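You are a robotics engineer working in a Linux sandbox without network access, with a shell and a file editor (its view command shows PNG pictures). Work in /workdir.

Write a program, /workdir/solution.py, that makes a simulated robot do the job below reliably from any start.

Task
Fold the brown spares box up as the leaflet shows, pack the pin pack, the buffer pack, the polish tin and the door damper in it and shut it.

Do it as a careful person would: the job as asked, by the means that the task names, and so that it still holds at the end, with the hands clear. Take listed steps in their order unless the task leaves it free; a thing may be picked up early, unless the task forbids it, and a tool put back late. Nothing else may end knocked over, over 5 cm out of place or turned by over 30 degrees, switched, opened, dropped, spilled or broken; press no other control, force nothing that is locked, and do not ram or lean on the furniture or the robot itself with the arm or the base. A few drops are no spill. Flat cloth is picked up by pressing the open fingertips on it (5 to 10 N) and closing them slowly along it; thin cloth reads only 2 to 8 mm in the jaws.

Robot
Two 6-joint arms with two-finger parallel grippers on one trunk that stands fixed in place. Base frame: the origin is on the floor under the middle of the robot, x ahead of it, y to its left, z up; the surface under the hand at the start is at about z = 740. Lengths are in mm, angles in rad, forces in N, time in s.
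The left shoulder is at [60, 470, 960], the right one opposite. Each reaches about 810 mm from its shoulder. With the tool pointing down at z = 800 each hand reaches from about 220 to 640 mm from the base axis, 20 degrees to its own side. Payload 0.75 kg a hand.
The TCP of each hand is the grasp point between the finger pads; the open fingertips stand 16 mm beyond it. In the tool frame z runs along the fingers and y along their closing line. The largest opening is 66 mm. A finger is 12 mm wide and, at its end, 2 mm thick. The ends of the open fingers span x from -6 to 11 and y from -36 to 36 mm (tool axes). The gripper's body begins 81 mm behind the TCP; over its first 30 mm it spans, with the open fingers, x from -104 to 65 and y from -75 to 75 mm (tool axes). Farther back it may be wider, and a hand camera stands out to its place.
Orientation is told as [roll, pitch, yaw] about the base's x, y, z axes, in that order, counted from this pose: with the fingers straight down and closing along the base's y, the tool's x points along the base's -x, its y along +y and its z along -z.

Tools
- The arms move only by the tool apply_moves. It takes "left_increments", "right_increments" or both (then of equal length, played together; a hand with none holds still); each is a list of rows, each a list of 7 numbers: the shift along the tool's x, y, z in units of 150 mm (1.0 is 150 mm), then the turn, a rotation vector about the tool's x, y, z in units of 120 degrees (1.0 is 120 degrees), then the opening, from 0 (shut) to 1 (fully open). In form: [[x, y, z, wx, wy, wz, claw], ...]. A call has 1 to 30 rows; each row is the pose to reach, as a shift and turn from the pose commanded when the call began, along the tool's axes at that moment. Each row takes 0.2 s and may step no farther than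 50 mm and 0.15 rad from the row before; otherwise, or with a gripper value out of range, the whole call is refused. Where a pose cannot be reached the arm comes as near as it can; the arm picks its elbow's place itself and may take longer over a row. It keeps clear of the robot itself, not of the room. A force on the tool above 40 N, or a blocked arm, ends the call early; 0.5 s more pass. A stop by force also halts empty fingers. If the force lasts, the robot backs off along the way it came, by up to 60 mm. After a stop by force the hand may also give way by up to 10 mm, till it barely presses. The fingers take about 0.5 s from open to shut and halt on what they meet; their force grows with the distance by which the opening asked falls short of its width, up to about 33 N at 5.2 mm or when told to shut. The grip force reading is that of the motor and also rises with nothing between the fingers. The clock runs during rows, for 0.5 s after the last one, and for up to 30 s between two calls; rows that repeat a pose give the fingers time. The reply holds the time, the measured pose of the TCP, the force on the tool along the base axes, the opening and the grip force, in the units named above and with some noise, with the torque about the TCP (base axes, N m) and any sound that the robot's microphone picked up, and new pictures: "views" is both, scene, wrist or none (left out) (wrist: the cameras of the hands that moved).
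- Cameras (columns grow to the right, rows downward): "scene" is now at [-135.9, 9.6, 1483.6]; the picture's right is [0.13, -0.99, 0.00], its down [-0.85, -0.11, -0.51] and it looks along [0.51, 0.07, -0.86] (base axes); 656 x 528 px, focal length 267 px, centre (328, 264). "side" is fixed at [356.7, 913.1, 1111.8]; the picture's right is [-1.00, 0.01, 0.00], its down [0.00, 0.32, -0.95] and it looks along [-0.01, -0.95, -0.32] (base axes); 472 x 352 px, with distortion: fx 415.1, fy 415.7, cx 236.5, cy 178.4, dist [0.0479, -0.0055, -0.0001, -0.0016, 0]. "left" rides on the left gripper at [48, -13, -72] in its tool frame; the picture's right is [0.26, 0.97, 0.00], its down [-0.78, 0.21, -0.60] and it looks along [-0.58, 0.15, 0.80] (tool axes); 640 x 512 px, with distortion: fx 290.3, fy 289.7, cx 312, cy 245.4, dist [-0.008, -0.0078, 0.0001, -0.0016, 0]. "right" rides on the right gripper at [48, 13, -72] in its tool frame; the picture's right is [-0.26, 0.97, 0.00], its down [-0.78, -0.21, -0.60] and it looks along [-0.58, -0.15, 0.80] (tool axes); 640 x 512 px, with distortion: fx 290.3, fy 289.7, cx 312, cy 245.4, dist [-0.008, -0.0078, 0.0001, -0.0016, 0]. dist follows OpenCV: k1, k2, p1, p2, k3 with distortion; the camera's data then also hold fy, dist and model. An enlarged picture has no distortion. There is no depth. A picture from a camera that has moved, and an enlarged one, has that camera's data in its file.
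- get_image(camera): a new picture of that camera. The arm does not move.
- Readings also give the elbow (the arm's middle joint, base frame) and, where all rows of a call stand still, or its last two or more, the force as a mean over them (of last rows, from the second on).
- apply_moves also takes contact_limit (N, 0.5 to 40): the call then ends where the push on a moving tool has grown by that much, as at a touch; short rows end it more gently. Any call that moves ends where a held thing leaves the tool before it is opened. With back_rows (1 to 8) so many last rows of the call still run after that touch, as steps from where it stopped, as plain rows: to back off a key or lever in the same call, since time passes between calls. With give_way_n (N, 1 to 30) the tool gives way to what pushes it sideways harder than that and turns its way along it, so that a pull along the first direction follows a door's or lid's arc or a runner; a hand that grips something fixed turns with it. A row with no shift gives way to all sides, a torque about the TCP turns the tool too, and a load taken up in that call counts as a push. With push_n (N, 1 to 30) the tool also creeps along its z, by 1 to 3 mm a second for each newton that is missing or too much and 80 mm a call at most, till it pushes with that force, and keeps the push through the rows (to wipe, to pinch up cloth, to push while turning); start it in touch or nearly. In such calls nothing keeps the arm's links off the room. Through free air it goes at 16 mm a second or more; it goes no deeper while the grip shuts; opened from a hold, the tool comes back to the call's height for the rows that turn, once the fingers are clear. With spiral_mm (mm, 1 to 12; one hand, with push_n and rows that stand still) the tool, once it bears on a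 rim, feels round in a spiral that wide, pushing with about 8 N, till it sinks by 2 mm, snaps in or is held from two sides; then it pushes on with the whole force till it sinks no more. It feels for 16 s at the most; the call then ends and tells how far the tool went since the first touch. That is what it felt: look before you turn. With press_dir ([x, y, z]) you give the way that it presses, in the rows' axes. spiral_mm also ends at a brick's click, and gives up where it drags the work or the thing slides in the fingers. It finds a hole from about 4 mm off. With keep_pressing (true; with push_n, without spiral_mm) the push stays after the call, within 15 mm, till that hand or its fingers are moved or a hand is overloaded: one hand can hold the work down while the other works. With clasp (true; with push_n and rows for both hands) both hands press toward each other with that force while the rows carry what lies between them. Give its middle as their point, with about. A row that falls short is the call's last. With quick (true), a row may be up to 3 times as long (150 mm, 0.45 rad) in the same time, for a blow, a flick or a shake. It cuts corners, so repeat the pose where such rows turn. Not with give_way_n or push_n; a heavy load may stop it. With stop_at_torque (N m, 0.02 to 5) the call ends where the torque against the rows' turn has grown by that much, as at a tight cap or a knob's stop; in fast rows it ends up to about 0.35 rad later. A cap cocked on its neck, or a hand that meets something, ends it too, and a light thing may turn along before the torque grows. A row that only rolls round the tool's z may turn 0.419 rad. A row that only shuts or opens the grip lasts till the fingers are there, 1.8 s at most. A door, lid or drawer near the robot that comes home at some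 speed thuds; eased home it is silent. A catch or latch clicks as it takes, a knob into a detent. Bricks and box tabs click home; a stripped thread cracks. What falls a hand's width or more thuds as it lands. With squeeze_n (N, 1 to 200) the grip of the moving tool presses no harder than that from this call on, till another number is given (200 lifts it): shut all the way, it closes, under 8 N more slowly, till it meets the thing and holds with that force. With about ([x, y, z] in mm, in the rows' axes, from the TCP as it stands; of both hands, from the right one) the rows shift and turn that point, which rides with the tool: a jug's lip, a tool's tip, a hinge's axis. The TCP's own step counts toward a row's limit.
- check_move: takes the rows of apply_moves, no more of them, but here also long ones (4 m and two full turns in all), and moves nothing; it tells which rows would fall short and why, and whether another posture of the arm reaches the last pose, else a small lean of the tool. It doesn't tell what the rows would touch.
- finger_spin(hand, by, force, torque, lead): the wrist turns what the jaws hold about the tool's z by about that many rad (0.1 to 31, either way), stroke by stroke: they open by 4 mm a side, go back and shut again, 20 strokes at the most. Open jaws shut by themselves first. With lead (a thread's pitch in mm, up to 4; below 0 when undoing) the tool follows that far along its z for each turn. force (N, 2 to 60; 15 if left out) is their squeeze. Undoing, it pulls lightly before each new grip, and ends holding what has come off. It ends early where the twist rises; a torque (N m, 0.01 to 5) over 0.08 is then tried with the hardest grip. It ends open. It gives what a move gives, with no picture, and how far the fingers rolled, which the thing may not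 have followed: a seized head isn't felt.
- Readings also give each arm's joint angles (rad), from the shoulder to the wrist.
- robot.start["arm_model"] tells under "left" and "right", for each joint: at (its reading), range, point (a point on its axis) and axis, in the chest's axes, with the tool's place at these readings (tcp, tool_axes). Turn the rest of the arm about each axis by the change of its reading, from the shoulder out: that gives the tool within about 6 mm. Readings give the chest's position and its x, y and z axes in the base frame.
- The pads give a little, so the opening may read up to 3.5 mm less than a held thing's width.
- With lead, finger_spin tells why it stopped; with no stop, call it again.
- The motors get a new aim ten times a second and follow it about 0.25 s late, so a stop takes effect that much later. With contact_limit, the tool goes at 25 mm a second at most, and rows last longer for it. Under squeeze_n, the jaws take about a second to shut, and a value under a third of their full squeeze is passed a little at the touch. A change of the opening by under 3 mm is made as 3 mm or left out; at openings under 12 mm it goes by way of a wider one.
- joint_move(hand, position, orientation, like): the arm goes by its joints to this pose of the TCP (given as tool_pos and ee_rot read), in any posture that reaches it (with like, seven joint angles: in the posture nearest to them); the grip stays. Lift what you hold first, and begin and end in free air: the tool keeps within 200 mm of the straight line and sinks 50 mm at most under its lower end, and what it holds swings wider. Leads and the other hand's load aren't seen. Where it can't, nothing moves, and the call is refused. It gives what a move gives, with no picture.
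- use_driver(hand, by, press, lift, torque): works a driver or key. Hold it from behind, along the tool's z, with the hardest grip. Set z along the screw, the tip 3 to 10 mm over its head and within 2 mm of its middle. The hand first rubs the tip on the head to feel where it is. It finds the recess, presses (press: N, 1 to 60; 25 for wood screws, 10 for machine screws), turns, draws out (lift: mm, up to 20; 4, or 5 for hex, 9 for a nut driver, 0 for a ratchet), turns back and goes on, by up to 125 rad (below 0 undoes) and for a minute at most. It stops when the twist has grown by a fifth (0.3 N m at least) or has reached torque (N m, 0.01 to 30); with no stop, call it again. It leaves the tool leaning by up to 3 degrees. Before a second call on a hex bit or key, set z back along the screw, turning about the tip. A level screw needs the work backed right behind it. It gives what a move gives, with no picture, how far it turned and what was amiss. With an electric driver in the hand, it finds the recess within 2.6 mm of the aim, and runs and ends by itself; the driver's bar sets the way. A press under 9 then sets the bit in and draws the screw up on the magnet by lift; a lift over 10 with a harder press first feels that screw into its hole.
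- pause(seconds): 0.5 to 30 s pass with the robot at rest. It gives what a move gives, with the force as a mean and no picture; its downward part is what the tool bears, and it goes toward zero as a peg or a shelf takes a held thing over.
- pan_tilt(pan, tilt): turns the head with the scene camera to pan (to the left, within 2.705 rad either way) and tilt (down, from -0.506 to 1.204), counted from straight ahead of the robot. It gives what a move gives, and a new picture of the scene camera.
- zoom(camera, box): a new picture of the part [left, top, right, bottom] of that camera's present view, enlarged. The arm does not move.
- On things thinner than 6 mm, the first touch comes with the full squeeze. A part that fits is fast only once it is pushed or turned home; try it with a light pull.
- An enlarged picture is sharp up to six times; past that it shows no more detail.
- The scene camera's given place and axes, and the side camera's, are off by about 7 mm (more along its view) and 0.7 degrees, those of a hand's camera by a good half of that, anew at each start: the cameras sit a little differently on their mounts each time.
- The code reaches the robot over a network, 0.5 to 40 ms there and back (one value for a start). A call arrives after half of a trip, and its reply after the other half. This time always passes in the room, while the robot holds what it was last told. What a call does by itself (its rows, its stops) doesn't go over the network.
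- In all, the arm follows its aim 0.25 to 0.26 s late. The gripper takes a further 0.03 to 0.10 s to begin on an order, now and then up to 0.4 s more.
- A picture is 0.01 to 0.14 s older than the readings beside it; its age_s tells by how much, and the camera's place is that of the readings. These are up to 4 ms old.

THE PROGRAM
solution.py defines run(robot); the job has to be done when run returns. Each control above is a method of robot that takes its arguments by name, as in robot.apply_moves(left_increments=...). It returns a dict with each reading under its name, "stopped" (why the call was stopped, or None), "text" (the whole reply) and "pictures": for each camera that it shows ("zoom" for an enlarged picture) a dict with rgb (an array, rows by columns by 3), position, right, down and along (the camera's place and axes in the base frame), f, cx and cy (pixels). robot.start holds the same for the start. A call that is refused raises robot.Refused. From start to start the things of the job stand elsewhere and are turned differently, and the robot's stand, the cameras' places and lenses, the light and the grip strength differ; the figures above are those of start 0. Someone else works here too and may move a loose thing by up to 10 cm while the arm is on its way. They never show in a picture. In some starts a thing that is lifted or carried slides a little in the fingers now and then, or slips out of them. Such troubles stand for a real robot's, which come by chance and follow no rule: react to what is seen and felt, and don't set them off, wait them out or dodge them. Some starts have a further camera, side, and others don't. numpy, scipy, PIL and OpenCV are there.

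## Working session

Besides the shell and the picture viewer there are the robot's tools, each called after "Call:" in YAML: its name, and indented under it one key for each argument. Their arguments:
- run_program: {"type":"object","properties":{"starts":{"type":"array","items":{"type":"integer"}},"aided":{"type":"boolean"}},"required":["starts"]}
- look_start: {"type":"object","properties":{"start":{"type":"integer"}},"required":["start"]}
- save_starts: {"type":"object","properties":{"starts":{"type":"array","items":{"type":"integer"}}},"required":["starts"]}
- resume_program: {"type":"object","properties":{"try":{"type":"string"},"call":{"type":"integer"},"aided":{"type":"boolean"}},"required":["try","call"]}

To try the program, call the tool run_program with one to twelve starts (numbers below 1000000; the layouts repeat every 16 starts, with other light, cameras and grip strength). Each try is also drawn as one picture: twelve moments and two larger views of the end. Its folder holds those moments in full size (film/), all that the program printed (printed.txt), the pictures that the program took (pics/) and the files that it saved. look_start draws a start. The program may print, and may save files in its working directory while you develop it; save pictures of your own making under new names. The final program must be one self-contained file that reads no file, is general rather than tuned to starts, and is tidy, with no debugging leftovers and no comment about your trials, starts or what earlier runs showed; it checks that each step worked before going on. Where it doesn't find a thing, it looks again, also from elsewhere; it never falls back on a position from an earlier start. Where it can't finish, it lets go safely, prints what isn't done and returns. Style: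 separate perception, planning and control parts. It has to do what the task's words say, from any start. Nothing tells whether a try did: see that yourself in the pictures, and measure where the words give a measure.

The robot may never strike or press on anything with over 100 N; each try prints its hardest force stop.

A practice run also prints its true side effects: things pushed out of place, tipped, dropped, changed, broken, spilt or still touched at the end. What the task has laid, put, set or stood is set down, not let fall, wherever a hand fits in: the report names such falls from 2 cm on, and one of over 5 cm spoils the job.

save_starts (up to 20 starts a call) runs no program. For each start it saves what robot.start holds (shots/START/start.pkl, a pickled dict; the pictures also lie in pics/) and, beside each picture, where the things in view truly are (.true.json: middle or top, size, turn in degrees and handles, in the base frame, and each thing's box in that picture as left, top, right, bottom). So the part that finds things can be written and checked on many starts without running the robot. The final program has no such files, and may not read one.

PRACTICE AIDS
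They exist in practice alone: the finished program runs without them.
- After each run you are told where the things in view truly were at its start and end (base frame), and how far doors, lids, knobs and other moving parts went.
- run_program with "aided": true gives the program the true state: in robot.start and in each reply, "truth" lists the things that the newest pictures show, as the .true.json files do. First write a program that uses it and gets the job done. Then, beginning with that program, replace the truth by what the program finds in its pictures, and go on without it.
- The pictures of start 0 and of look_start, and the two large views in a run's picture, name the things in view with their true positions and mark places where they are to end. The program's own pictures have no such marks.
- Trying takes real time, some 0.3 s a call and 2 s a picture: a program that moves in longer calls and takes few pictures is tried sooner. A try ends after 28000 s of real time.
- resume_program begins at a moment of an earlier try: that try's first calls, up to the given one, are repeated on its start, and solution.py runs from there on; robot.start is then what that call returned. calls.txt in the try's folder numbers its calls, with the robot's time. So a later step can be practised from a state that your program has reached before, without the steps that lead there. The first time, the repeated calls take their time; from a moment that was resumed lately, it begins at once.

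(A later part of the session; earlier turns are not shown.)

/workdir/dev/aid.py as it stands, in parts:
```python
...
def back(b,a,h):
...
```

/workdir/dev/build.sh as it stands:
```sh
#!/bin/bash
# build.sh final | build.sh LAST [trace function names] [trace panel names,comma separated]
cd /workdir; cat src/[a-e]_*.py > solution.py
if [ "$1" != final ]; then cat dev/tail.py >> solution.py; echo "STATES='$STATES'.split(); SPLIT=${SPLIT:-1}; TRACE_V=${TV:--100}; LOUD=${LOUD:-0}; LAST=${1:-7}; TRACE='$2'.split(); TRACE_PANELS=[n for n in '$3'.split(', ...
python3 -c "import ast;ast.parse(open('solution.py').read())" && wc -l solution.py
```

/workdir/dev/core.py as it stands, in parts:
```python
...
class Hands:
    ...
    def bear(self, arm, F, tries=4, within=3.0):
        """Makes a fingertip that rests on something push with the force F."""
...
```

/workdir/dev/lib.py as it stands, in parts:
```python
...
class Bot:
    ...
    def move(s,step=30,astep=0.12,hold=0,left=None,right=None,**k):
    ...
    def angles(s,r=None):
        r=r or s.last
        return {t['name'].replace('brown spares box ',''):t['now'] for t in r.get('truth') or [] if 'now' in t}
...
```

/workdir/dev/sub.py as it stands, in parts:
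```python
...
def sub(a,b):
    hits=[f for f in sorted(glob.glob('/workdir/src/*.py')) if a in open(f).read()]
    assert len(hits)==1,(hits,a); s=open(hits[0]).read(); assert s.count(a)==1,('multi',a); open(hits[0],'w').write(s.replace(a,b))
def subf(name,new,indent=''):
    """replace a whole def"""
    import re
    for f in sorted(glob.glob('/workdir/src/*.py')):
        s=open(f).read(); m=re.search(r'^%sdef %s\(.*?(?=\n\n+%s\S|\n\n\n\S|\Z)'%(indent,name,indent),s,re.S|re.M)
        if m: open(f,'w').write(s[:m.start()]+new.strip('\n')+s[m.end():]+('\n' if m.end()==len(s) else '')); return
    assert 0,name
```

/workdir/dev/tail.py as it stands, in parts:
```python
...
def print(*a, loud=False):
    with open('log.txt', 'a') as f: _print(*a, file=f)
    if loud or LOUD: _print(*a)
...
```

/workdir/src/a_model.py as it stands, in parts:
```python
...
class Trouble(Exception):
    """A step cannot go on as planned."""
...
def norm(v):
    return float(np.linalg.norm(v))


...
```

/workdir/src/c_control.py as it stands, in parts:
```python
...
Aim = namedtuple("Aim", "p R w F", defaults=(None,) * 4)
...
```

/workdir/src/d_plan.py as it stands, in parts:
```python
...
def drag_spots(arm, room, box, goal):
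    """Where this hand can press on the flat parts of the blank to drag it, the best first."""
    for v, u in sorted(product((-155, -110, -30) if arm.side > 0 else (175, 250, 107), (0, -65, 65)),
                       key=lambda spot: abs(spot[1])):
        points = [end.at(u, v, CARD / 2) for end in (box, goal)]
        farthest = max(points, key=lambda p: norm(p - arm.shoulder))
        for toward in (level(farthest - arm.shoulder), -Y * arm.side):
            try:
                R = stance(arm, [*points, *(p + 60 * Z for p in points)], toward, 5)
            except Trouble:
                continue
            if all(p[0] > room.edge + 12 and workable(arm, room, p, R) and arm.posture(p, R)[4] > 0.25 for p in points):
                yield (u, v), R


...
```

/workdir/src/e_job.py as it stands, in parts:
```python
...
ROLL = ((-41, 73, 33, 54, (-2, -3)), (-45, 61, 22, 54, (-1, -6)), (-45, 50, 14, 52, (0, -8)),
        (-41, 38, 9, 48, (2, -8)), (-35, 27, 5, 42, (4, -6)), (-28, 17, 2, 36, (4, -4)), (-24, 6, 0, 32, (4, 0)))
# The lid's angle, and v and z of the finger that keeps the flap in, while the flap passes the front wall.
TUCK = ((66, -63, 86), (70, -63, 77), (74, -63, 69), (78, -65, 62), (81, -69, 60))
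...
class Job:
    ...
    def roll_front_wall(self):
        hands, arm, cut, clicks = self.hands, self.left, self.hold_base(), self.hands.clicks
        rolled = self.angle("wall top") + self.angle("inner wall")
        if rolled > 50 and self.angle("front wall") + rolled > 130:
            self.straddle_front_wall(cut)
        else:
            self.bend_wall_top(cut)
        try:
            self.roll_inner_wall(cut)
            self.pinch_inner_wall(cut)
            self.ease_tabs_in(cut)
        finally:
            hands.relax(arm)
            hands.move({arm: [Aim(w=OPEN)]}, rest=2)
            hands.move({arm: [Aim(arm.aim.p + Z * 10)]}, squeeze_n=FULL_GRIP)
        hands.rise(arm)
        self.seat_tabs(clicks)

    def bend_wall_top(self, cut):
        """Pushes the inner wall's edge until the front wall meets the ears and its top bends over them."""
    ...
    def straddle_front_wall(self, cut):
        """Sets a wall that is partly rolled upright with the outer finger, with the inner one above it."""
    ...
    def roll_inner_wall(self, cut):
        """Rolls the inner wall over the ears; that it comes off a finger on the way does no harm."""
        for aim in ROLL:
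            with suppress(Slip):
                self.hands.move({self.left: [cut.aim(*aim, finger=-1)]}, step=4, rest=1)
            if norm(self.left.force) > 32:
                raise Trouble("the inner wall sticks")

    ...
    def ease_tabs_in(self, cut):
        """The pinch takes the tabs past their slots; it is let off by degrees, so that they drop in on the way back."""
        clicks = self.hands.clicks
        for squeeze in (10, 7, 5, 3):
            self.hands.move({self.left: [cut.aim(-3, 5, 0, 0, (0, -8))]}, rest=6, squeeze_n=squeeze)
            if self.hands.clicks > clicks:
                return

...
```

```bash
cd /workdir && PYTHONPATH=dev python3 - <<'E'
from sub import *
sub('''# The lid's angle, and v and z''', '''# The outer finger's way while it keeps a wall upright that was partly rolled before.
REROLL = ((4, 40, 25, 44, (-2, -3)), (3, 34, 10, 40, (-1, -6)), (3, 26, 0, 39, (0, -8)), (3, 14, 0, 34, (0, -5)),
          (4, 6, 0, 28, (2, 0)))
# The lid's angle, and v and z''')
sub('''            self.straddle_front_wall(cut)
        else:
            self.bend_wall_top(cut)
        try:
            self.roll_inner_wall(cut)
''', '''            self.straddle_front_wall(cut)
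            way = [cut.aim(*aim) for aim in REROLL]
        else:
            self.bend_wall_top(cut)
            way = [cut.aim(*aim, finger=-1) for aim in ROLL]
        try:
            self.roll_inner_wall(way)
''')
subf('roll_inner_wall', '''    def roll_inner_wall(self, way):
        """Rolls the inner wall over the ears; that it comes off a finger on the way does no harm."""
        for aim in way:
            with suppress(Slip):
                self.hands.move({self.left: [aim]}, step=4, rest=1)
            if norm(self.left.force) > 32:
                raise Trouble("the inner wall sticks")
''', 4)
sub('''    for v, u in sorted(product((-155, -110, -30) if arm.side > 0 else (175, 250, 107), (0, -65, 65)),
                       key=lambda spot: abs(spot[1])):
''', '''    front = (-155, -110, -30) if box.angles["front wall"] < 10 else (-10,)
    for v, u in sorted(product(front if arm.side > 0 else (175, 250, 107), (0, -65, 65)), key=lambda spot: abs(spot[1])):
''')
E
cat dev/sub.py; grep -n "def roll_inner_wall" -B3 -A12 src/e_job.py; awk 'length>120' src/*.py
```

```text
import glob
def sub(a,b):
    hits=[f for f in sorted(glob.glob('/workdir/src/*.py')) if a in open(f).read()]
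    assert len(hits)==1,(hits,a); s=open(hits[0]).read(); assert s.count(a)==1,('multi',a); open(hits[0],'w').write(s.replace(a,b))
def subf(name,new,indent=''):
    """replace a whole def"""
    import re
    for f in sorted(glob.glob('/workdir/src/*.py')):
        s=open(f).read(); m=re.search(r'^%sdef %s\(.*?(?=\n\n+%s\S|\n\n\n\S|\Z)'%(indent,name,indent),s,re.S|re.M)
        if m: open(f,'w').write(s[:m.start()]+new.strip('\n')+s[m.end():]+('\n' if m.end()==len(s) else '')); return
    assert 0,name
536-        hands.move({arm: [cut.aim(*polar(43, angle) + 1, 45, 50, (-3, 1)) for angle in np.linspace(first, 85, 4)]},
537-                   step=4)
538-
539:    def roll_inner_wall(self, cut):
540-        """Rolls the inner wall over the ears; that it comes off a finger on the way does no harm."""
541-        for aim in ROLL:
542-            with suppress(Slip):
543-                self.hands.move({self.left: [cut.aim(*aim, finger=-1)]}, step=4, rest=1)
544-            if norm(self.left.force) > 32:
545-                raise Trouble("the inner wall sticks")
546-
547-    def pinch_inner_wall(self, cut):
548-        """Pinches the inner wall to the front wall; fingers that lack the leverage for it are set lower."""
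549-        hands, arm = self.hands, self.left
550-        for z in (5, 4, 3, 2):
551-            for squeeze, pull in ((15, 0), (22, 0), (FULL_GRIP, 0), (FULL_GRIP, 8), (FULL_GRIP, 14)):Traceback (most recent call last):
  File "<stdin>", line 19, in <module>
  File "/workdir/dev/sub.py", line 11, in subf
    assert 0,name
           ^
AssertionError: roll_inner_wall
```

```bash
cd /workdir && PYTHONPATH=dev python3 - <<'E'
from sub import *
sub('''    def roll_inner_wall(self, cut):''', '''    def roll_inner_wall(self, way):''')
sub('''        for aim in ROLL:
            with suppress(Slip):
                self.hands.move({self.left: [cut.aim(*aim, finger=-1)]}, step=4, rest=1)
''', '''        for aim in way:
            with suppress(Slip):
                self.hands.move({self.left: [aim]}, step=4, rest=1)
''')
sub('''    for v, u in sorted(product((-155, -110, -30) if arm.side > 0 else (175, 250, 107), (0, -65, 65)),
                       key=lambda spot: abs(spot[1])):
''', '''    front = (-155, -110, -30) if box.angles["front wall"] < 10 else (-10,)
    for u, v in product((0, -65, 65), front if arm.side > 0 else (175, 250, 107)):
''')
E
python3 - <<'E'
from itertools import product
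print(sorted(product((-155,-110,-30),(0,-65,65)),key=lambda s:abs(s[1])))
E
awk 'length>120' src/*.py; LOUD=1 SPLIT=0 TV=-80 STATES="210_642.7" dev/build.sh 3 "straddle_front_wall roll_inner_wall pinch_inner_wall ease_tabs_in" "front wall,wall top,inner wall"
```

```text
[(-155, 0), (-110, 0), (-30, 0), (-155, -65), (-155, 65), (-110, -65), (-110, 65), (-30, -65), (-30, 65)]
2237 solution.py
```

```bash
cd /workdir && PYTHONPATH=dev python3 - <<'E'
from sub import *
sub('''    for u, v in product((0, -65, 65), front if arm.side > 0 else (175, 250, 107)):
''', '''    spots = product(front if arm.side > 0 else (175, 250, 107), (0, -65, 65))
    for v, u in sorted(spots, key=lambda spot: abs(spot[1])):
''')
E
awk 'length>120' src/*.py; LOUD=1 SPLIT=0 TV=-80 STATES="210_642.7" dev/build.sh 3 "straddle_front_wall roll_inner_wall pinch_inner_wall ease_tabs_in" "front wall,wall top,inner wall"
```

```text
2238 solution.py
```

Call:
resume_program:
  try: "081_start210"
  call: 365
  aided: true

```text
start 210: the program ran to its end; ended at 1010 s after 292 calls; force stops 0; side effects: none; picture: runs/101_start210/film.png
truly, at the start (base frame, mm): brown spares box middle [350.0, -142.0, 741.0], turned 154.0 degrees; pin pack middle [330.0, 299.0, 750.0], turned -95.0 degrees; brown spares box inside top [349.0, -143.0, 743.0], turned 154.0 degrees; buffer pack middle [385.0, 211.0, 749.0], turned 172.0 degrees; polish tin middle [567.0, 201.0, 749.0], turned -142.0 degrees; door damper middle [501.0, 111.0, 748.0], turned -82.0 degrees; brown spares box right side middle [240.0, -88.0, 741.0], turned to 0.0 degrees (shut 90.0, open 0.0); brown spares box right front ear middle [288.0, 9.0, 741.0], turned to -0.0 degrees (shut 90.0, open 0.0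); brown spares box front wall middle [397.0, -45.0, 741.0], turned to -0.0 degrees (shut 90.0, open 0.0); brown spares box wall top middle [410.0, -19.0, 741.0], turned to -0.0 degrees (shut 90.0, open 0.0); brown spares box inner wall middle [422.0, 6.0, 741.0], turned to -0.0 degrees (shut 90.0, open 0.0); brown spares box right back ear middle [193.0, -184.0, 741.0], turned to 0.0 degrees (shut 90.0, open 0.0); brown spares box back wall middle [302.0, -238.0, 741.0], turned to -0.0 degrees (shut 90.0, open 0.0); brown spares box left side middle [459.0, -196.0, 741.0], turned to 0.0 degrees (shut 90.0, open 0.0); brown spares box left front ear middle [507.0, -99.0, 741.0], turned to -0.0 degrees (shut 90.0, open 0.0); brown spares box right lid wing middle [155.0, -283.0, 741.0], turned to 0.0 degrees (shut 90.0, open 0.0)
truly, at the end (base frame, mm): brown spares box middle [416.0, -76.0, 742.0], turned 177.0 degrees; pin pack middle [330.0, 299.0, 750.0], turned -95.0 degrees; brown spares box inside top [416.0, -77.0, 743.0], turned 177.0 degrees; buffer pack middle [385.0, 211.0, 749.0], turned 172.0 degrees; polish tin middle [567.0, 201.0, 749.0], turned -142.0 degrees; door damper middle [489.0, 243.0, 748.0], turned -28.0 degrees; brown spares box lid flap middle [400.0, -382.0, 742.0], turned to 0.0 degrees (shut 90.0, open 0.0); brown spares box right lid wing middle [293.0, -282.0, 742.0], turned to 0.1 degrees (shut 90.0, open 0.0); brown spares box lid middle [405.0, -285.0, 741.0], turned to 0.0 degrees (shut 90.0, open 0.0); brown spares box left lid wing middle [516.0, -294.0, 742.0], turned to 0.1 degrees (shut 90.0, open 0.0); brown spares box back wall middle [411.0, -183.0, 742.0], turned to -0.0 degrees (shut 90.0, open 0.0); brown spares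 box right back ear middle [345.0, -149.0, 767.0], turned to 92.2 degrees (shut 90.0, open 0.0); brown spares box left back ear middle [480.0, -157.0, 767.0], turned to 91.2 degrees (shut 90.0, open 0.0)
truly, parts that move: brown spares box right side turns from 90 (shut) to 0 (open) degrees: 0 at the start, 0 to 90.6 on the way, 90.5 at the end; brown spares box right front ear turns from 90 (shut) to 0 (open) degrees: -0 at the start, -0 to 89.6 on the way, 89.6 at the end; brown spares box front wall turns from 90 (shut) to 0 (open) degrees: -0 at the start, -0 to 90 on the way, 89.5 at the end; brown spares box wall top turns from 90 (shut) to 0 (open) degrees: -0 at the start, -0 to 83.3 on the way, 83.3 at the end; brown spares box inner wall turns from 90 (shut) to 0 (open) degrees: -0 at the start, -0 to 119.3 on the way, 95.9 at the end; brown spares box right back ear turns from 90 (shut) to 0 (open) degrees: 0 at the start, 0 to 92.4 on the way, 92.2 at the end; brown spares box back wall turns from 90 (shut) to 0 (open) degrees: -0 at the start, -0.1 to 3.4 on the way, -0 at the end; brown spares box left side turns from 90 (shut) to 0 (open) degrees: 0 at the start, 0 to 90.5 on the way, 89.3 at the end
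e (411,-76,177) err(0,1,0) FW 52 top 53 IW 63 ns 94 nbe 92 fs 89 ffe 96 fbe 92
   mark 546
  #555 straddle_:1837 FW 51 top 51 IW 68 | l(0 -107 46) F(2 -2 2) w54 | 415 -75 177
  #557 straddle_:1839 FW 87 top 51 IW 66 | l(1 -69 60) F(4 -5 1) w52 | 415 -74 177
  #559 roll_inne:1846 FW 86 top 51 IW 66 | l(3 -69 41) F(5 -8 2) w44 | 415 -74 177
  #561 roll_inne:1846 FW 85 top 59 IW 77 | l(2 -71 25) F(5 -8 2) w38 | 415 -74 177
  #563 roll_inne:1846 FW 86 top 62 IW 82 | l(3 -70 16) F(9 -10 0) w38 | 415 -74 177
  #565 roll_inne:1846 FW 87 top 66 IW 85 | l(0 -72 8) F(-7 7 -2) w33 | 415 -74 177
  #567 roll_inne:1846 FW 88 top 66 IW 92 | l(-1 -74 5) F(-5 8 -3) w28 | 415 -74 177
  #569 pinch_inn:1855 FW 90 top 70 IW 110 | l(-3 -82 5) F(0 -3 0) w9 | 415 -75 177
  #571 ease_tabs:1868 FW 90 top 71 IW 109 | l(-2 -82 4) F(-9 6 2) w9 | 415 -75 177
  #573 ease_tabs:1868 FW 90 top 71 IW 109 | l(-2 -83 5) F(-8 5 2) w9 | 415 -75 177
  #575 ease_tabs:1868 FW 90 top 71 IW 109 | l(-2 -83 5) F(-7 4 1) w9 | 415 -74 177
  #577 ease_tabs:1868 FW 90 top 71 IW 109 | l(-2 -82 5) F(-10 6 1) w9 | 415 -74 177
   #599 see (414,-72,177) err(0,1,0) FW 52 top 56 IW 63 ns 94 nbe 92 fs 89 ffe 96 fbe 92
   mark 600
  #611 straddle_:1837 FW 51 top 51 IW 70 | l(0 -107 44) F(3 -2 3) w54 | 418 -72 177
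  #613 straddle_:1839 FW 87 top 51 IW 68 | l(1 -69 61) F(4 -6 0) w52 | 418 -72 177
  #615 roll_inne:1846 FW 86 top 51 IW 68 | l(2 -68 41) F(4 -6 2) w44 | 418 -72 177
  #617 roll_inne:1846 FW 84 top 58 IW 77 | l(3 -70 24) F(5 -9 3) w38 | 418 -72 177
  #619 roll_inne:1846 FW 86 top 60 IW 83 | l(4 -69 12) F(6 -9 1) w38 | 418 -72 177
  #621 roll_inne:1846 FW 87 top 62 IW 87 | l(0 -70 6) F(-7 8 0) w34 | 418 -72 177
   #622 stopped in row 4 (left hand): the held thing left the tool; the commanded pose is now the measured one
  #624 pinch_inn:1855 FW 90 top 70 IW 109 | l(-4 -78 13) F(-7 6 -3) w10 | 421 -73 176 T3
  #626 ease_tabs:1868 FW 90 top 72 IW 108 | l(-1 -77 10) F(-4 5 -3) w9 | 418 -76 177 T2
  #628 ease_tabs:1868 FW 90 top 72 IW 108 | l(0 -77 10) F(-5 6 -1) w9 | 417 -76 177 T2
  #630 ease_tabs:1868 FW 90 top 73 IW 107 | l(1 -77 7) F(-6 7 -2) w9 | 416 -75 177
  #632 ease_tabs:1868 FW 90 top 73 IW 107 | l(2 -78 6) F(0 -1 -2) w9 | 416 -76 177
   #641 heard: click, click
   #648 see (416,-74,177) err(0,1,-0) nbe 92 fbe 92
   truth nbe 92 fbe 91 | pol(-136,-282,9) pin(105,-368,9) buf(46,-283,8) doo(-55,-320,7)
END call 653 t 1010 nbe 92 fbe 91 | pol(-136,-282,9) pin(105,-368,9) buf(46,-283,8) doo(-55,-320,7)
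```

```bash
cd /workdir; head -62 runs/101_start210/log.txt; sed -n '/def ease_tabs_in/,/def fold_back/p' src/e_job.py
```

```text
STEP 3 roll the front wall in call 365 t 643
   mark 366
  #377 straddle_:1837 FW 51 top 56 IW 41 | l(1 -107 46) F(1 -1 2) w54 | 411 -69 178
  #379 straddle_:1839 FW 88 top 56 IW 41 | l(1 -67 60) F(5 -6 1) w52 | 411 -69 178
  #381 roll_inne:1846 FW 85 top 59 IW 41 | l(2 -68 43) F(4 -7 2) w44 | 411 -69 178
  #383 roll_inne:1846 FW 86 top 75 IW 55 | l(4 -67 26) F(4 -5 2) w40 | 411 -69 178
  #385 roll_inne:1846 FW 87 top 82 IW 62 | l(6 -69 7) F(5 -6 1) w40 | 411 -69 178
  #387 roll_inne:1846 FW 87 top 82 IW 65 | l(7 -68 0) F(8 -6 3) w35 | 411 -69 178
  #389 roll_inne:1846 FW 87 top 75 IW 77 | l(6 -71 0) F(-4 11 -3) w31 | 411 -69 178
  #391 pinch_inn:1855 FW 88 top 67 IW 87 | l(6 -72 0) F(-8 15 -7) w29 | 411 -68 178
  #393 pinch_inn:1855 FW 88 top 55 IW 101 | l(6 -74 1) F(0 4 -8) w27 | 411 -68 178
  #395 pinch_inn:1855 FW 88 top 48 IW 110 | l(6 -74 2) F(1 1 -8) w25 | 411 -68 178
  #397 pinch_inn:1855 FW 88 top 47 IW 111 | l(6 -75 1) F(4 5 1) w25 | 411 -68 178
  #399 pinch_inn:1855 FW 88 top 47 IW 111 | l(4 -78 0) F(7 6 1) w25 | 412 -65 177
  #402 pinch_inn:1859 FW 87 top 56 IW 95 | l(3 -77 0) F(0 3 4) w35 | 412 -65 177
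  #404 pinch_inn:1861 FW 87 top 58 IW 90 | l(0 -75 1) F(6 -5 1) w35 | 412 -65 177
  #406 pinch_inn:1855 FW 88 top 55 IW 101 | l(0 -77 0) F(-7 11 0) w27 | 412 -65 177
  #408 pinch_inn:1855 FW 88 top 49 IW 109 | l(1 -78 2) F(-2 5 0) w25 | 412 -64 177
  #410 pinch_inn:1855 FW 89 top 44 IW 115 | l(1 -78 2) F(0 0 -1) w24 | 412 -65 177
  #412 pinch_inn:1855 FW 89 top 41 IW 118 | l(0 -78 6) F(4 1 -7) w24 | 412 -64 177 T2
  #414 pinch_inn:1855 FW 89 top 41 IW 118 | l(0 -79 4) F(2 8 -5) w23 | 412 -64 177
  #417 pinch_inn:1859 FW 87 top 50 IW 98 | l(1 -76 5) F(-1 4 -5) w35 | 412 -64 177
  #419 pinch_inn:1861 FW 86 top 57 IW 90 | l(0 -75 1) F(7 -7 2) w35 | 412 -64 177
  #421 pinch_inn:1855 FW 88 top 53 IW 104 | l(0 -78 0) F(-8 10 0) w26 | 412 -64 177
  #423 pinch_inn:1855 FW 89 top 45 IW 114 | l(0 -79 2) F(0 0 0) w24 | 412 -64 177
  #425 pinch_inn:1855 FW 89 top 42 IW 117 | l(1 -78 1) F(2 -2 1) w24 | 412 -64 177
  #427 pinch_inn:1855 FW 89 top 42 IW 116 | l(1 -78 0) F(6 0 2) w24 | 412 -64 177
  #429 pinch_inn:1855 FW 89 top 43 IW 116 | l(1 -79 0) F(7 5 3) w24 | 412 -64 177
  #432 pinch_inn:1859 FW 88 top 51 IW 103 | l(0 -79 0) F(-2 1 8) w33 | 412 -64 177
  #434 pinch_inn:1861 FW 86 top 59 IW 88 | l(1 -75 0) F(0 2 7) w34 | 412 -64 177
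  #436 pinch_inn:1855 FW 88 top 54 IW 103 | l(0 -77 1) F(-7 9 0) w26 | 412 -64 177
  #438 pinch_inn:1855 FW 88 top 50 IW 107 | l(0 -77 0) F(7 -7 1) w26 | 412 -64 177
  #440 pinch_inn:1855 FW 88 top 50 IW 107 | l(1 -77 0) F(5 -7 0) w26 | 412 -64 177
  #442 pinch_inn:1855 FW 89 top 44 IW 115 | l(0 -78 1) F(-1 10 0) w24 | 412 -64 177
  #444 pinch_inn:1855 FW 89 top 42 IW 116 | l(0 -79 1) F(0 13 0) w24 | 412 -64 177
  #447 pinch_inn:1859 FW 86 top 54 IW 92 | l(0 -75 6) F(0 3 0) w35 | 412 -64 177
  #449 pinch_inn:1861 FW 86 top 57 IW 90 | l(0 -75 0) F(6 -8 4) w34 | 412 -64 177
   #452 TROUBLE the inner wall does not close @ roll_front_wall:1812 pinch_inner_wall:1862
   #456 see (411,-73,177) err(0,0,0) FW 52 top 53 IW 63 ns 94 nbe 92 fs 89 ffe 96 fbe 92
   mark 457
  #466 straddle_:1837 FW 51 top 51 IW 67 | l(0 -107 46) F(3 -2 1) w54 | 413 -72 177
  #468 straddle_:1839 FW 88 top 51 IW 66 | l(1 -67 59) F(5 -6 0) w51 | 414 -72 177
  #470 roll_inne:1846 FW 84 top 51 IW 66 | l(2 -68 42) F(4 -6 1) w45 | 414 -72 177
  #472 roll_inne:1846 FW 83 top 56 IW 77 | l(2 -69 26) F(4 -7 3) w40 | 414 -72 177
  #474 roll_inne:1846 FW 86 top 58 IW 84 | l(6 -70 6) F(6 -6 1) w40 | 414 -72 177
  #476 roll_inne:1846 FW 86 top 57 IW 88 | l(5 -70 0) F(1 1 8) w35 | 414 -72 177
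  #478 roll_inne:1846 FW 87 top 54 IW 98 | l(4 -71 1) F(-4 11 -3) w30 | 414 -72 177
  #480 pinch_inn:1855 FW 88 top 51 IW 106 | l(5 -73 0) F(-7 13 -6) w26 | 414 -71 177
  #482 pinch_inn:1855 FW 89 top 44 IW 114 | l(4 -75 2) F(-1 5 -7) w24 | 414 -71 177
  #484 pinch_inn:1855 FW 89 top 40 IW 119 | l(4 -75 2) F(-1 5 -7) w23 | 414 -71 177
  #486 pinch_inn:1855 FW 89 top 40 IW 119 | l(4 -76 0) F(7 1 0) w23 | 414 -70 177
  #488 pinch_inn:1855 FW 89 top 40 IW 119 | l(2 -78 0) F(2 11 0) w23 | 415 -69 176
  #491 pinch_inn:1859 FW 88 top 51 IW 102 | l(1 -78 0) F(1 0 1) w34 | 415 -69 176
  #493 pinch_inn:1861 FW 87 top 58 IW 92 | l(1 -76 1) F(6 -6 1) w35 | 415 -69 176
  #495 pinch_inn:1855 FW 88 top 52 IW 104 | l(1 -76 0) F(-8 11 0) w26 | 414 -69 176
  #497 pinch_inn:1855 FW 88 top 48 IW 110 | l(1 -76 1) F(0 2 0) w25 | 414 -69 176
  #499 pinch_inn:1855 FW 88 top 48 IW 110 | l(2 -77 0) F(5 -4 0) w25 | 414 -69 176
  #501 pinch_inn:1855 FW 88 top 48 IW 110 | l(2 -77 0) F(2 6 1) w25 | 414 -68 176
  #503 pinch_inn:1855 FW 88 top 48 IW 111 | l(1 -79 0) F(3 10 3) w25 | 415 -67 176
  #506 pinch_inn:1859 FW 87 top 54 IW 98 | l(1 -78 0) F(0 -1 4) w34 | 415 -67 176
  #508 pinch_inn:1861 FW 86 top 58 IW 90 | l(0 -76 0) F(8 -8 1) w35 | 415 -67 176
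  #510 pinch_inn:1855 FW 88 top 50 IW 107 | l(1 -78 1) F(0 0 0) w26 | 414 -67 176
    def ease_tabs_in(self, cut):
        """The pinch takes the tabs past their slots; it is let off by degrees, so that they drop in on the way back."""
        clicks = self.hands.clicks
        for squeeze in (10, 7, 5, 3):
            self.hands.move({self.left: [cut.aim(-3, 5, 0, 0, (0, -8))]}, rest=6, squeeze_n=squeeze)
            if self.hands.clicks > clicks:
                return

    def seat_tabs(self, clicks):
        """Presses on the front wall until its tabs are home in their slots; their click tells that they hold."""
        hands, arm, box = self.hands, self.left, self.box
        point = box.at(0, -77, 54)
        self.travel({arm: Aim(point + Z * 45, stance(arm, [point, point + Z * 45], box.V, 5), 0)})
        hands.move({arm: [Aim(point + Z * 10)]})
        self.touch_down({arm: point}, 16)
        if hands.clicks == clicks:
            hands.bear(arm, 24)
        if hands.clicks > clicks:
            self.box = box.folded(LOCKED)

    def fold_back(self):
```

```bash
cd /workdir && for d in runs/081_start2* runs/076_start*; do echo -n "$d: "; sed -n '/^STEP 3/,/^STEP 4/p' $d/log.txt | grep -E "click|see|stopped|TROUBLE" | cut -c1-24 | tr -s ' ' | tr '\n' ';'; echo; done
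```

```text
runs/081_start200:  #441 see (397,-61,181; #469 heard: click, cl; #483 see (399,-58,181;
runs/081_start201:  #368 see (373,-57,180; #394 heard: click, cl; #411 see (375,-55,179;
runs/081_start202:  #326 see (413,-67,179; #348 heard: click, cl; #360 see (418,-64,179;
runs/081_start203:  #297 see (413,-67,179; #333 heard: click, cl; #337 see (415,-64,179;
runs/081_start204:  #414 see (334,-62,180; #442 heard: click, cl; #457 see (336,-60,180;
runs/081_start205:  #468 see (393,-61,180; #499 see (396,-57,181; #525 heard: click, cl; #536 see (400,-54,180;
runs/081_start206:  #398 see (358,-66,180; #443 heard: click, cl; #447 see (361,-62,180;
runs/081_start207:  #413 see (391,-63,180; #457 heard: click, cl; #461 see (395,-59,179;
runs/081_start208:  #366 see (409,-67,180; #401 heard: click, cl; #405 see (415,-65,179;
runs/081_start209: 
runs/081_start210:  #330 see (407,-65,178; #360 TROUBLE the inne; #364 see (408,-69,178; #378 stopped in row 3; #380 TROUBLE stopped ; #385 see (411,-84,178; #411 stopped in row 3; #413 TROUBLE stopped ; #418 see (404,-81,177; #466 TROUBLE the inne; #470 see (403,-64,176;
runs/081_start211:  #378 see (416,-62,179; #419 heard: click, cl; #424 see (419,-60,179;
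runs/076_start1:  #424 see (403,-62,179; #449 heard: click, cl; #462 see (406,-59,179;
runs/076_start10:  #450 see (401,-63,179; #486 heard: click, cl; #492 see (405,-61,179;
runs/076_start11:  #297 see (417,-67,179; #335 heard: click, cl; #339 see (421,-64,179;
runs/076_start13:  #420 see (391,-72,179; #455 heard: click, cl; #460 see (393,-69,179;
runs/076_start15:  #402 see (389,-63,180; #441 heard: click, cl; #447 see (393,-61,179;
runs/076_start6:  #378 see (390,-60,180; #413 heard: click, cl; #421 see (392,-57,179;
runs/076_start8:  #396 see (403,-63,180; #428 heard: click, cl; #440 see (407,-60,180;
runs/076_start9:  #427 see (376,-61,179; #463 heard: click, cl; #467 see (378,-58,179;
```

```bash
cd /workdir && sed -n '/^STEP 3/,/^STEP 4/p' runs/081_start205/log.txt; PYTHONPATH=dev python3 - <<'E'
from sub import *
sub('''REROLL = ((4, 40, 25, 44, (-2, -3)), (3, 34, 10, 40, (-1, -6)), (3, 26, 0, 39, (0, -8)), (3, 14, 0, 34, (0, -5)),
          (4, 6, 0, 28, (2, 0)))
''', '''REROLL = ((4, 40, 25, 44, (-2, -2)), (3, 34, 10, 40, (-1, -3)), (3, 26, 0, 39, (0, -3)), (3, 18, 0, 36, (0, -3)),
          (3, 12, 0, 30, (0, -3)), (3, 8, 0, 22, (0, -3)))
''')
subf('ease_tabs_in', '''    def ease_tabs_in(self, cut):
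        """The pinch takes the tabs past their slots; it is let off by degrees, so that they drop in on the way back."""
        hands, arm, clicks = self.hands, self.left, self.hands.clicks
        hands.move({arm: [cut.aim(-3, 5, 0, 0, (0, -8))]}, rest=6, squeeze_n=10)
        for squeeze in (10, 7, 5, 3):
            if hands.clicks == clicks:
                hands.bear(arm, 12)
                hands.move({arm: [Aim()]}, rest=6, squeeze_n=squeeze)
''', '    ')
E
sed -n '/def ease_tabs_in/,/def seat_tabs/p' src/e_job.py; LOUD=1 SPLIT=0 TV=-80 STATES="210_642.7" dev/build.sh 3 "straddle_front_wall roll_inner_wall pinch_inner_wall ease_tabs_in" "front wall,wall top,inner wall"
```

```text
STEP 3 roll the front wall in call 433 t 751
   #468 see (393,-61,180) ns 94 nbe 92 fs 92 ffe 93 fbe 92
   #499 see (396,-57,181) FW 38 top 8 ns 94 nbe 92 fs 92 ffe 93 fbe 92
   mark 500
   #525 heard: click, click
   #536 see (400,-54,180) nbe 92 fbe 92
   truth 
STEP 4 fold the back wall up call 537 t 953
    def ease_tabs_in(self, cut):
        """The pinch takes the tabs past their slots; it is let off by degrees, so that they drop in on the way back."""
        hands, arm, clicks = self.hands, self.left, self.hands.clicks
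        hands.move({arm: [cut.aim(-3, 5, 0, 0, (0, -8))]}, rest=6, squeeze_n=10)
        for squeeze in (10, 7, 5, 3):
            if hands.clicks == clicks:
                hands.bear(arm, 12)
                hands.move({arm: [Aim()]}, rest=6, squeeze_n=squeeze)

    def seat_tabs(self, clicks):
2239 solution.py
```

Call:
resume_program:
  try: "081_start210"
  call: 365
  aided: true

```text
start 210: the program ran to its end; ended at 711 s after 60 calls; force stops 0; side effects: none; picture: runs/102_start210/film.png
truly, at the start (base frame, mm): brown spares box middle [350.0, -142.0, 741.0], turned 154.0 degrees; pin pack middle [330.0, 299.0, 750.0], turned -95.0 degrees; brown spares box inside top [349.0, -143.0, 743.0], turned 154.0 degrees; buffer pack middle [385.0, 211.0, 749.0], turned 172.0 degrees; polish tin middle [567.0, 201.0, 749.0], turned -142.0 degrees; door damper middle [501.0, 111.0, 748.0], turned -82.0 degrees; brown spares box right side middle [240.0, -88.0, 741.0], turned to 0.0 degrees (shut 90.0, open 0.0); brown spares box right front ear middle [288.0, 9.0, 741.0], turned to -0.0 degrees (shut 90.0, open 0.0); brown spares box front wall middle [397.0, -45.0, 741.0], turned to -0.0 degrees (shut 90.0, open 0.0); brown spares box wall top middle [410.0, -19.0, 741.0], turned to -0.0 degrees (shut 90.0, open 0.0); brown spares box inner wall middle [422.0, 6.0, 741.0], turned to -0.0 degrees (shut 90.0, open 0.0); brown spares box right back ear middle [193.0, -184.0, 741.0], turned to 0.0 degrees (shut 90.0, open 0.0); brown spares box back wall middle [302.0, -238.0, 741.0], turned to -0.0 degrees (shut 90.0, open 0.0); brown spares box left side middle [459.0, -196.0, 741.0], turned to 0.0 degrees (shut 90.0, open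 0.0); brown spares box left front ear middle [507.0, -99.0, 741.0], turned to -0.0 degrees (shut 90.0, open 0.0); brown spares box right lid wing middle [155.0, -283.0, 741.0], turned to 0.0 degrees (shut 90.0, open 0.0)
truly, at the end (base frame, mm): brown spares box middle [412.0, -69.0, 741.0], turned 178.0 degrees; pin pack middle [330.0, 299.0, 750.0], turned -95.0 degrees; brown spares box inside top [412.0, -71.0, 743.0], turned 178.0 degrees; buffer pack middle [385.0, 211.0, 749.0], turned 172.0 degrees; polish tin middle [567.0, 201.0, 749.0], turned -142.0 degrees; door damper middle [489.0, 243.0, 748.0], turned -28.0 degrees; brown spares box lid flap middle [400.0, -376.0, 742.0], turned to 0.0 degrees (shut 90.0, open 0.0); brown spares box right lid wing middle [292.0, -277.0, 742.0], turned to 0.1 degrees (shut 90.0, open 0.0); brown spares box lid middle [404.0, -278.0, 741.0], turned to -0.0 degrees (shut 90.0, open 0.0); brown spares box left lid wing middle [516.0, -285.0, 742.0], turned to 0.1 degrees (shut 90.0, open 0.0); brown spares box back wall middle [408.0, -176.0, 741.0], turned to 0.0 degrees (shut 90.0, open 0.0); brown spares box right back ear middle [341.0, -143.0, 767.0], turned to 92.4 degrees (shut 90.0, open 0.0); brown spares box left back ear middle [477.0, -149.0, 767.0], turned to 91.4 degrees (shut 90.0, open 0.0)
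truly, parts that move: brown spares box right side turns from 90 (shut) to 0 (open) degrees: 0 at the start, 0 to 90 on the way, 89.9 at the end; brown spares box right front ear turns from 90 (shut) to 0 (open) degrees: -0 at the start, -0 to 90 on the way, 89.6 at the end; brown spares box front wall turns from 90 (shut) to 0 (open) degrees: -0 at the start, -0 to 90.5 on the way, 89.5 at the end; brown spares box wall top turns from 90 (shut) to 0 (open) degrees: -0 at the start, -0 to 92.2 on the way, 83.7 at the end; brown spares box inner wall turns from 90 (shut) to 0 (open) degrees: -0 at the start, -0 to 109.1 on the way, 95.4 at the end; brown spares box right back ear turns from 90 (shut) to 0 (open) degrees: 0 at the start, 0 to 92.4 on the way, 92.4 at the end; brown spares box back wall turns from 90 (shut) to 0 (open) degrees: -0 at the start, -0 to 0.3 on the way, 0 at the end; brown spares box left side turns from 90 (shut) to 0 (open) degrees: 0 at the start, 0 to 89.4 on the way, 89.4 at the end
STEP 3 roll the front wall in call 365 t 643
   mark 366
  #376 straddle_:1837 FW 51 top 56 IW 41 | l(-1 -108 47) F(1 -2 1) w54 | 411 -69 178
  #379 straddle_:1839 FW 88 top 56 IW 41 | l(1 -68 60) F(3 -6 0) w49 | 411 -69 178
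  #381 roll_inne:1846 FW 86 top 56 IW 41 | l(2 -67 44) F(5 -6 2) w44 | 411 -69 178
  #383 roll_inne:1846 FW 87 top 74 IW 49 | l(2 -67 32) F(4 -6 2) w40 | 411 -69 178
  #385 roll_inne:1846 FW 88 top 82 IW 58 | l(2 -67 18) F(5 -7 1) w40 | 411 -69 178
  #387 roll_inne:1846 FW 89 top 88 IW 60 | l(1 -68 11) F(0 0 4) w35 | 411 -69 178
  #389 roll_inne:1846 FW 88 top 90 IW 64 | l(0 -71 9) F(-6 8 0) w30 | 411 -69 178
  #391 roll_inne:1846 FW 89 top 92 IW 69 | l(0 -74 9) F(-5 8 0) w23 | 411 -69 178
  #393 pinch_inn:1855 FW 89 top 81 IW 86 | l(0 -76 9) F(-5 7 0) w19 | 411 -69 178
  #395 pinch_inn:1855 FW 89 top 76 IW 93 | l(0 -77 8) F(3 -4 11) w17 | 411 -69 178
  #397 pinch_inn:1855 FW 89 top 75 IW 96 | l(0 -77 9) F(2 -4 10) w16 | 411 -69 178
  #399 pinch_inn:1855 FW 90 top 71 IW 109 | l(0 -81 7) F(6 -1 10) w8 | 411 -69 178
  #401 ease_tabs:1867 FW 90 top 75 IW 105 | l(0 -81 7) F(-3 3 5) w9 | 411 -69 178
   #402 heard: click, click
  #404 ease_tabs:1871 FW 90 top 80 IW 100 | l(0 -81 6) F(-3 3 11) w9 | 411 -69 178
   #416 see (411,-67,178) err(0,1,-0) nbe 92 fbe 92
   truth nbe 92 fbe 91 | pol(-145,-273,9) pin(94,-363,9) buf(36,-277,8) doo(-66,-313,7)
END call 421 t 711 nbe 92 fbe 91 | pol(-145,-273,9) pin(94,-363,9) buf(36,-277,8) doo(-66,-313,7)
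```

```bash
cd /workdir; rm -rf src_102; cp -r src src_102; dev/build.sh final && awk 'length>120' solution.py; python3 -m pyflakes solution.py 2>&1 | head; timeout 500 python3 dev/dry.py -q 4 8 2>&1 | tail -12; df -h /workdir | tail -1; du -sh runs
```

```text
2109 solution.py
python3.13: No module named pyflakes
4 [353]  | withdraw=9@park:1389 sidefar=-28@crease:1712 sidenear=-21@crease:1712 flap=0@crease:1712 wingfar=-14@crease:1720 wingnear=-18@crease:1720
8 [392]  | withdraw=2@park:1389 sidefar=-28@crease:1712 sidenear=-21@crease:1720 flap=0@crease:1712 wingfar=-14@crease:1720 wingnear=-20@crease:1720
/dev/vda        252G  4.2G   78G   6% /
1.9G	runs
```

```bash
cd /workdir && dev/build.sh
```

```text
2239 solution.py
```

Call:
run_program:
  starts: [212,213,214,215,216,217,218,219,220,221,222,223]
  aided: false

```text
start 212: the program ran to its end; ended at 1364 s after 806 calls; force stops 0; side effects: none; picture: runs/103_start212/film.png
truly, at the start (base frame, mm): brown spares box middle [395.0, -44.0, 741.0], turned 160.0 degrees; pin pack middle [475.0, 360.0, 750.0], turned 58.0 degrees; brown spares box inside top [394.0, -46.0, 743.0], turned 160.0 degrees; buffer pack middle [547.0, 159.0, 749.0], turned 21.0 degrees; polish tin middle [581.0, 347.0, 749.0], turned -162.0 degrees; door damper middle [348.0, 187.0, 748.0], turned -25.0 degrees; brown spares box right side middle [280.0, -2.0, 741.0], turned to 0.0 degrees (shut 90.0, open 0.0); brown spares box right back ear middle [243.0, -102.0, 741.0], turned to 0.0 degrees (shut 90.0, open 0.0); brown spares box back wall middle [357.0, -145.0, 741.0], turned to -0.0 degrees (shut 90.0, open 0.0); brown spares box right front ear middle [317.0, 99.0, 741.0], turned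 to -0.0 degrees (shut 90.0, open 0.0); brown spares box right lid wing middle [216.0, -205.0, 741.0], turned to 0.0 degrees (shut 90.0, open 0.0); brown spares box front wall middle [432.0, 56.0, 741.0], turned to -0.0 degrees (shut 90.0, open 0.0); brown spares box lid middle [322.0, -241.0, 741.0], turned to -0.0 degrees (shut 90.0, open 0.0); brown spares box wall top middle [442.0, 83.0, 741.0], turned to -0.0 degrees (shut 90.0, open 0.0); brown spares box inner wall middle [451.0, 110.0, 741.0], turned to -0.0 degrees (shut 90.0, open 0.0); brown spares box left side middle [509.0, -87.0, 741.0], turned to 0.0 degrees (shut 90.0, open 0.0)
truly, at the end (base frame, mm): brown spares box middle [382.0, 46.0, 741.0], turned 178.0 degrees; pin pack middle [423.0, 68.0, 753.0], turned 88.0 degrees; brown spares box inside top [382.0, 44.0, 743.0], turned 178.0 degrees; buffer pack middle [346.0, 73.0, 752.0], turned 89.0 degrees; polish tin middle [419.0, -4.0, 752.0], turned 122.0 degrees; door damper middle [360.0, 9.0, 751.0], turned -2.0 degrees; brown spares box wall top middle [385.0, 125.0, 793.0], turned to 83.0 degrees (shut 90.0, open 0.0); brown spares box right front ear middle [318.0, 127.0, 767.0], turned to 89.6 degrees (shut 90.0, open 0.0); brown spares box front wall middle [385.0, 128.0, 767.0], turned to 89.5 degrees (shut 90.0, open 0.0); brown spares box inner wall middle [385.0, 121.0, 768.0], turned to 96.2 degrees (shut 90.0, open 0.0); brown spares box lid flap middle [384.0, 116.0, 766.0], turned to 85.5 degrees (shut 90.0, open 0.0); brown spares box left front ear middle [452.0, 122.0, 767.0], turned to 89.6 degrees (shut 90.0, open 0.0)
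truly, parts that move: brown spares box right side turns from 90 (shut) to 0 (open) degrees: 0 at the start, 0 to 157.3 on the way, 90 at the end; brown spares box right back ear turns from 90 (shut) to 0 (open) degrees: 0 at the start, -66.8 to 158.9 on the way, 89.6 at the end; brown spares box back wall turns from 90 (shut) to 0 (open) degrees: -0 at the start, -0.1 to 90.6 on the way, 87.7 at the end; brown spares box right front ear turns from 90 (shut) to 0 (open) degrees: -0 at the start, -66.8 to 148 on the way, 89.6 at the end; brown spares box right lid wing turns from 90 (shut) to 0 (open) degrees: 0 at the start, 0 to 171.9 on the way, 101.5 at the end; brown spares box front wall turns from 90 (shut) to 0 (open) degrees: -0 at the start, -0 to 90.5 on the way, 89.5 at the end; brown spares box lid turns from 90 (shut) to 0 (open) degrees: -0 at the start, -0.1 to 94.3 on the way, 94.3 at the end; brown spares box wall top turns from 90 (shut) to 0 (open) degrees: -0 at the start, -0.1 to 98.3 on the way, 83 at the end
   #224 TROUBLE the box could not be brought within reach @ fold_side:1735 bring:1514
END call 806 t 1364

start 213: the program ran to its end; ended at 1325 s after 762 calls; force stops 0; side effects: none; picture: runs/103_start213/film.png
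truly, at the start (base frame, mm): brown spares box middle [416.0, -169.0, 741.0], turned -162.0 degrees; pin pack middle [567.0, 215.0, 750.0], turned -64.0 degrees; brown spares box inside top [416.0, -171.0, 743.0], turned -162.0 degrees; buffer pack middle [430.0, 109.0, 749.0], turned -111.0 degrees; polish tin middle [561.0, 129.0, 749.0], turned -4.0 degrees; door damper middle [598.0, 32.0, 748.0], turned -105.0 degrees; brown spares box right front ear middle [267.0, -104.0, 741.0], turned to -0.0 degrees (shut 90.0, open 0.0); brown spares box front wall middle [383.0, -67.0, 741.0], turned to -0.0 degrees (shut 90.0, open 0.0); brown spares box right side middle [299.0, -206.0, 741.0], turned to 0.0 degrees (shut 90.0, open 0.0); brown spares box wall top middle [374.0, -39.0, 741.0], turned to -0.0 degrees (shut 90.0, open 0.0); brown spares box inner wall middle [366.0, -12.0, 741.0], turned to -0.0 degrees (shut 90.0, open 0.0); brown spares box right back ear middle [332.0, -308.0, 741.0], turned to 0.0 degrees (shut 90.0, open 0.0); brown spares box back wall middle [448.0, -271.0, 741.0], turned to -0.0 degrees (shut 90.0, open 0.0); brown spares box left front ear middle [499.0, -30.0, 741.0], turned to -0.0 degrees (shut 90.0, open 0.0); brown spares box left side middle [532.0, -132.0, 741.0], turned to 0.0 degrees (shut 90.0, open 0.0); brown spares box left back ear middle [564.0, -234.0, 741.0], turned to 0.0 degrees (shut 90.0, open 0.0)
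truly, at the end (base frame, mm): brown spares box middle [384.0, 50.0, 741.0], turned -180.0 degrees; pin pack middle [422.0, 72.0, 753.0], turned -89.0 degrees; brown spares box inside top [384.0, 48.0, 743.0], turned -180.0 degrees; buffer pack middle [348.0, 73.0, 752.0], turned -89.0 degrees; polish tin middle [423.0, 6.0, 752.0], turned -63.0 degrees; door damper middle [360.0, 13.0, 751.0], turned 1.0 degrees; brown spares box wall top middle [384.0, 128.0, 793.0], turned to 80.9 degrees (shut 90.0, open 0.0); brown spares box front wall middle [383.0, 131.0, 767.0], turned to 89.5 degrees (shut 90.0, open 0.0); brown spares box right front ear middle [316.0, 128.0, 767.0], turned to 89.6 degrees (shut 90.0, open 0.0); brown spares box inner wall middle [384.0, 124.0, 768.0], turned to 98.2 degrees (shut 90.0, open 0.0); brown spares box lid flap middle [384.0, 120.0, 767.0], turned to 86.0 degrees (shut 90.0, open 0.0); brown spares box left front ear middle [451.0, 128.0, 767.0], turned to 89.6 degrees (shut 90.0, open 0.0)
truly, parts that move: brown spares box right front ear turns from 90 (shut) to 0 (open) degrees: -0 at the start, -70.4 to 146.5 on the way, 89.6 at the end; brown spares box front wall turns from 90 (shut) to 0 (open) degrees: -0 at the start, -0 to 90.6 on the way, 89.5 at the end; brown spares box right side turns from 90 (shut) to 0 (open) degrees: 0 at the start, 0 to 158.4 on the way, 90.1 at the end; brown spares box wall top turns from 90 (shut) to 0 (open) degrees: -0 at the start, -0.1 to 98.4 on the way, 80.9 at the end; brown spares box inner wall turns from 90 (shut) to 0 (open) degrees: -0 at the start, -1.5 to 109.4 on the way, 98.2 at the end; brown spares box right back ear turns from 90 (shut) to 0 (open) degrees: 0 at the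 start, -70.4 to 158.2 on the way, 89.7 at the end; brown spares box back wall turns from 90 (shut) to 0 (open) degrees: -0 at the start, -0.3 to 90.6 on the way, 87.7 at the end; brown spares box left front ear turns from 90 (shut) to 0 (open) degrees: -0 at the start, -42.2 to 145.5 on the way, 89.6 at the end
END call 762 t 1325

start 214: the program ran to its end; ended at 1517 s after 905 calls; force stops 0; side effects: none; picture: runs/103_start214/film.png
truly, at the start (base frame, mm): brown spares box middle [442.0, -177.0, 741.0], turned -175.0 degrees; pin pack middle [330.0, 127.0, 750.0], turned -34.0 degrees; brown spares box inside top [442.0, -179.0, 743.0], turned -175.0 degrees; buffer pack middle [370.0, 229.0, 749.0], turned -3.0 degrees; polish tin middle [556.0, 228.0, 749.0], turned -139.0 degrees; door damper middle [444.0, 97.0, 748.0], turned -21.0 degrees; brown spares box right front ear middle [311.0, -80.0, 741.0], turned to -0.0 degrees (shut 90.0, open 0.0); brown spares box right side middle [320.0, -188.0, 741.0], turned to 0.0 degrees (shut 90.0, open 0.0); brown spares box front wall middle [433.0, -70.0, 741.0], turned to -0.0 degrees (shut 90.0, open 0.0); brown spares box wall top middle [431.0, -42.0, 741.0], turned to -0.0 degrees (shut 90.0, open 0.0); brown spares box inner wall middle [428.0, -13.0, 741.0], turned to -0.0 degrees (shut 90.0, open 0.0); brown spares box right back ear middle [330.0, -294.0, 741.0], turned to 0.0 degrees (shut 90.0, open 0.0); brown spares box back wall middle [451.0, -284.0, 741.0], turned to -0.0 degrees (shut 90.0, open 0.0); brown spares box left front ear middle [555.0, -60.0, 741.0], turned to -0.0 degrees (shut 90.0, open 0.0); brown spares box left side middle [564.0, -167.0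, 741.0], turned to 0.0 degrees (shut 90.0, open 0.0); brown spares box right lid wing middle [349.0, -398.0, 741.0], turned to 0.0 degrees (shut 90.0, open 0.0)
truly, at the end (base frame, mm): brown spares box middle [386.0, 53.0, 741.0], turned 179.0 degrees; pin pack middle [423.0, 73.0, 753.0], turned -90.0 degrees; brown spares box inside top [386.0, 51.0, 743.0], turned 179.0 degrees; buffer pack middle [348.0, 72.0, 752.0], turned 89.0 degrees; polish tin middle [423.0, 12.0, 752.0], turned 161.0 degrees; door damper middle [360.0, 14.0, 751.0], turned -1.0 degrees; brown spares box wall top middle [387.0, 132.0, 793.0], turned to 83.5 degrees (shut 90.0, open 0.0); brown spares box right front ear middle [320.0, 132.0, 767.0], turned to 89.6 degrees (shut 90.0, open 0.0); brown spares box front wall middle [387.0, 135.0, 767.0], turned to 89.5 degrees (shut 90.0, open 0.0); brown spares box inner wall middle [387.0, 128.0, 768.0], turned to 95.7 degrees (shut 90.0, open 0.0); brown spares box lid flap middle [387.0, 123.0, 766.0], turned to 85.6 degrees (shut 90.0, open 0.0); brown spares box left front ear middle [454.0, 131.0, 767.0], turned to 89.6 degrees (shut 90.0, open 0.0)
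truly, parts that move: brown spares box right front ear turns from 90 (shut) to 0 (open) degrees: -0 at the start, -68.2 to 145.5 on the way, 89.6 at the end; brown spares box right side turns from 90 (shut) to 0 (open) degrees: 0 at the start, 0 to 157.7 on the way, 90.1 at the end; brown spares box front wall turns from 90 (shut) to 0 (open) degrees: -0 at the start, -0 to 90.5 on the way, 89.5 at the end; brown spares box wall top turns from 90 (shut) to 0 (open) degrees: -0 at the start, -0.1 to 98.3 on the way, 83.5 at the end; brown spares box inner wall turns from 90 (shut) to 0 (open) degrees: -0 at the start, -1.4 to 110.3 on the way, 95.7 at the end; brown spares box right back ear turns from 90 (shut) to 0 (open) degrees: 0 at the start, -68.2 to 160.4 on the way, 89.8 at the end; brown spares box back wall turns from 90 (shut) to 0 (open) degrees: -0 at the start, -0.3 to 90.6 on the way, 87.7 at the end; brown spares box left front ear turns from 90 (shut) to 0 (open) degrees: -0 at the start, -72.3 to 146.3 on the way, 89.6 at the end
   #116 inspect door damper [384.9  82.1 748.5] L [-0.9  0.3  0. ] T [0. 0. 1.] flat | truth None None None
   #116 TROUBLE the fingers missed the door damper @ carry:1577 take_hold:1595
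END call 905 t 1516

start 215: the program ran to its end; ended at 1214 s after 713 calls; force stops 0; side effects: none; picture: runs/103_start215/film.png
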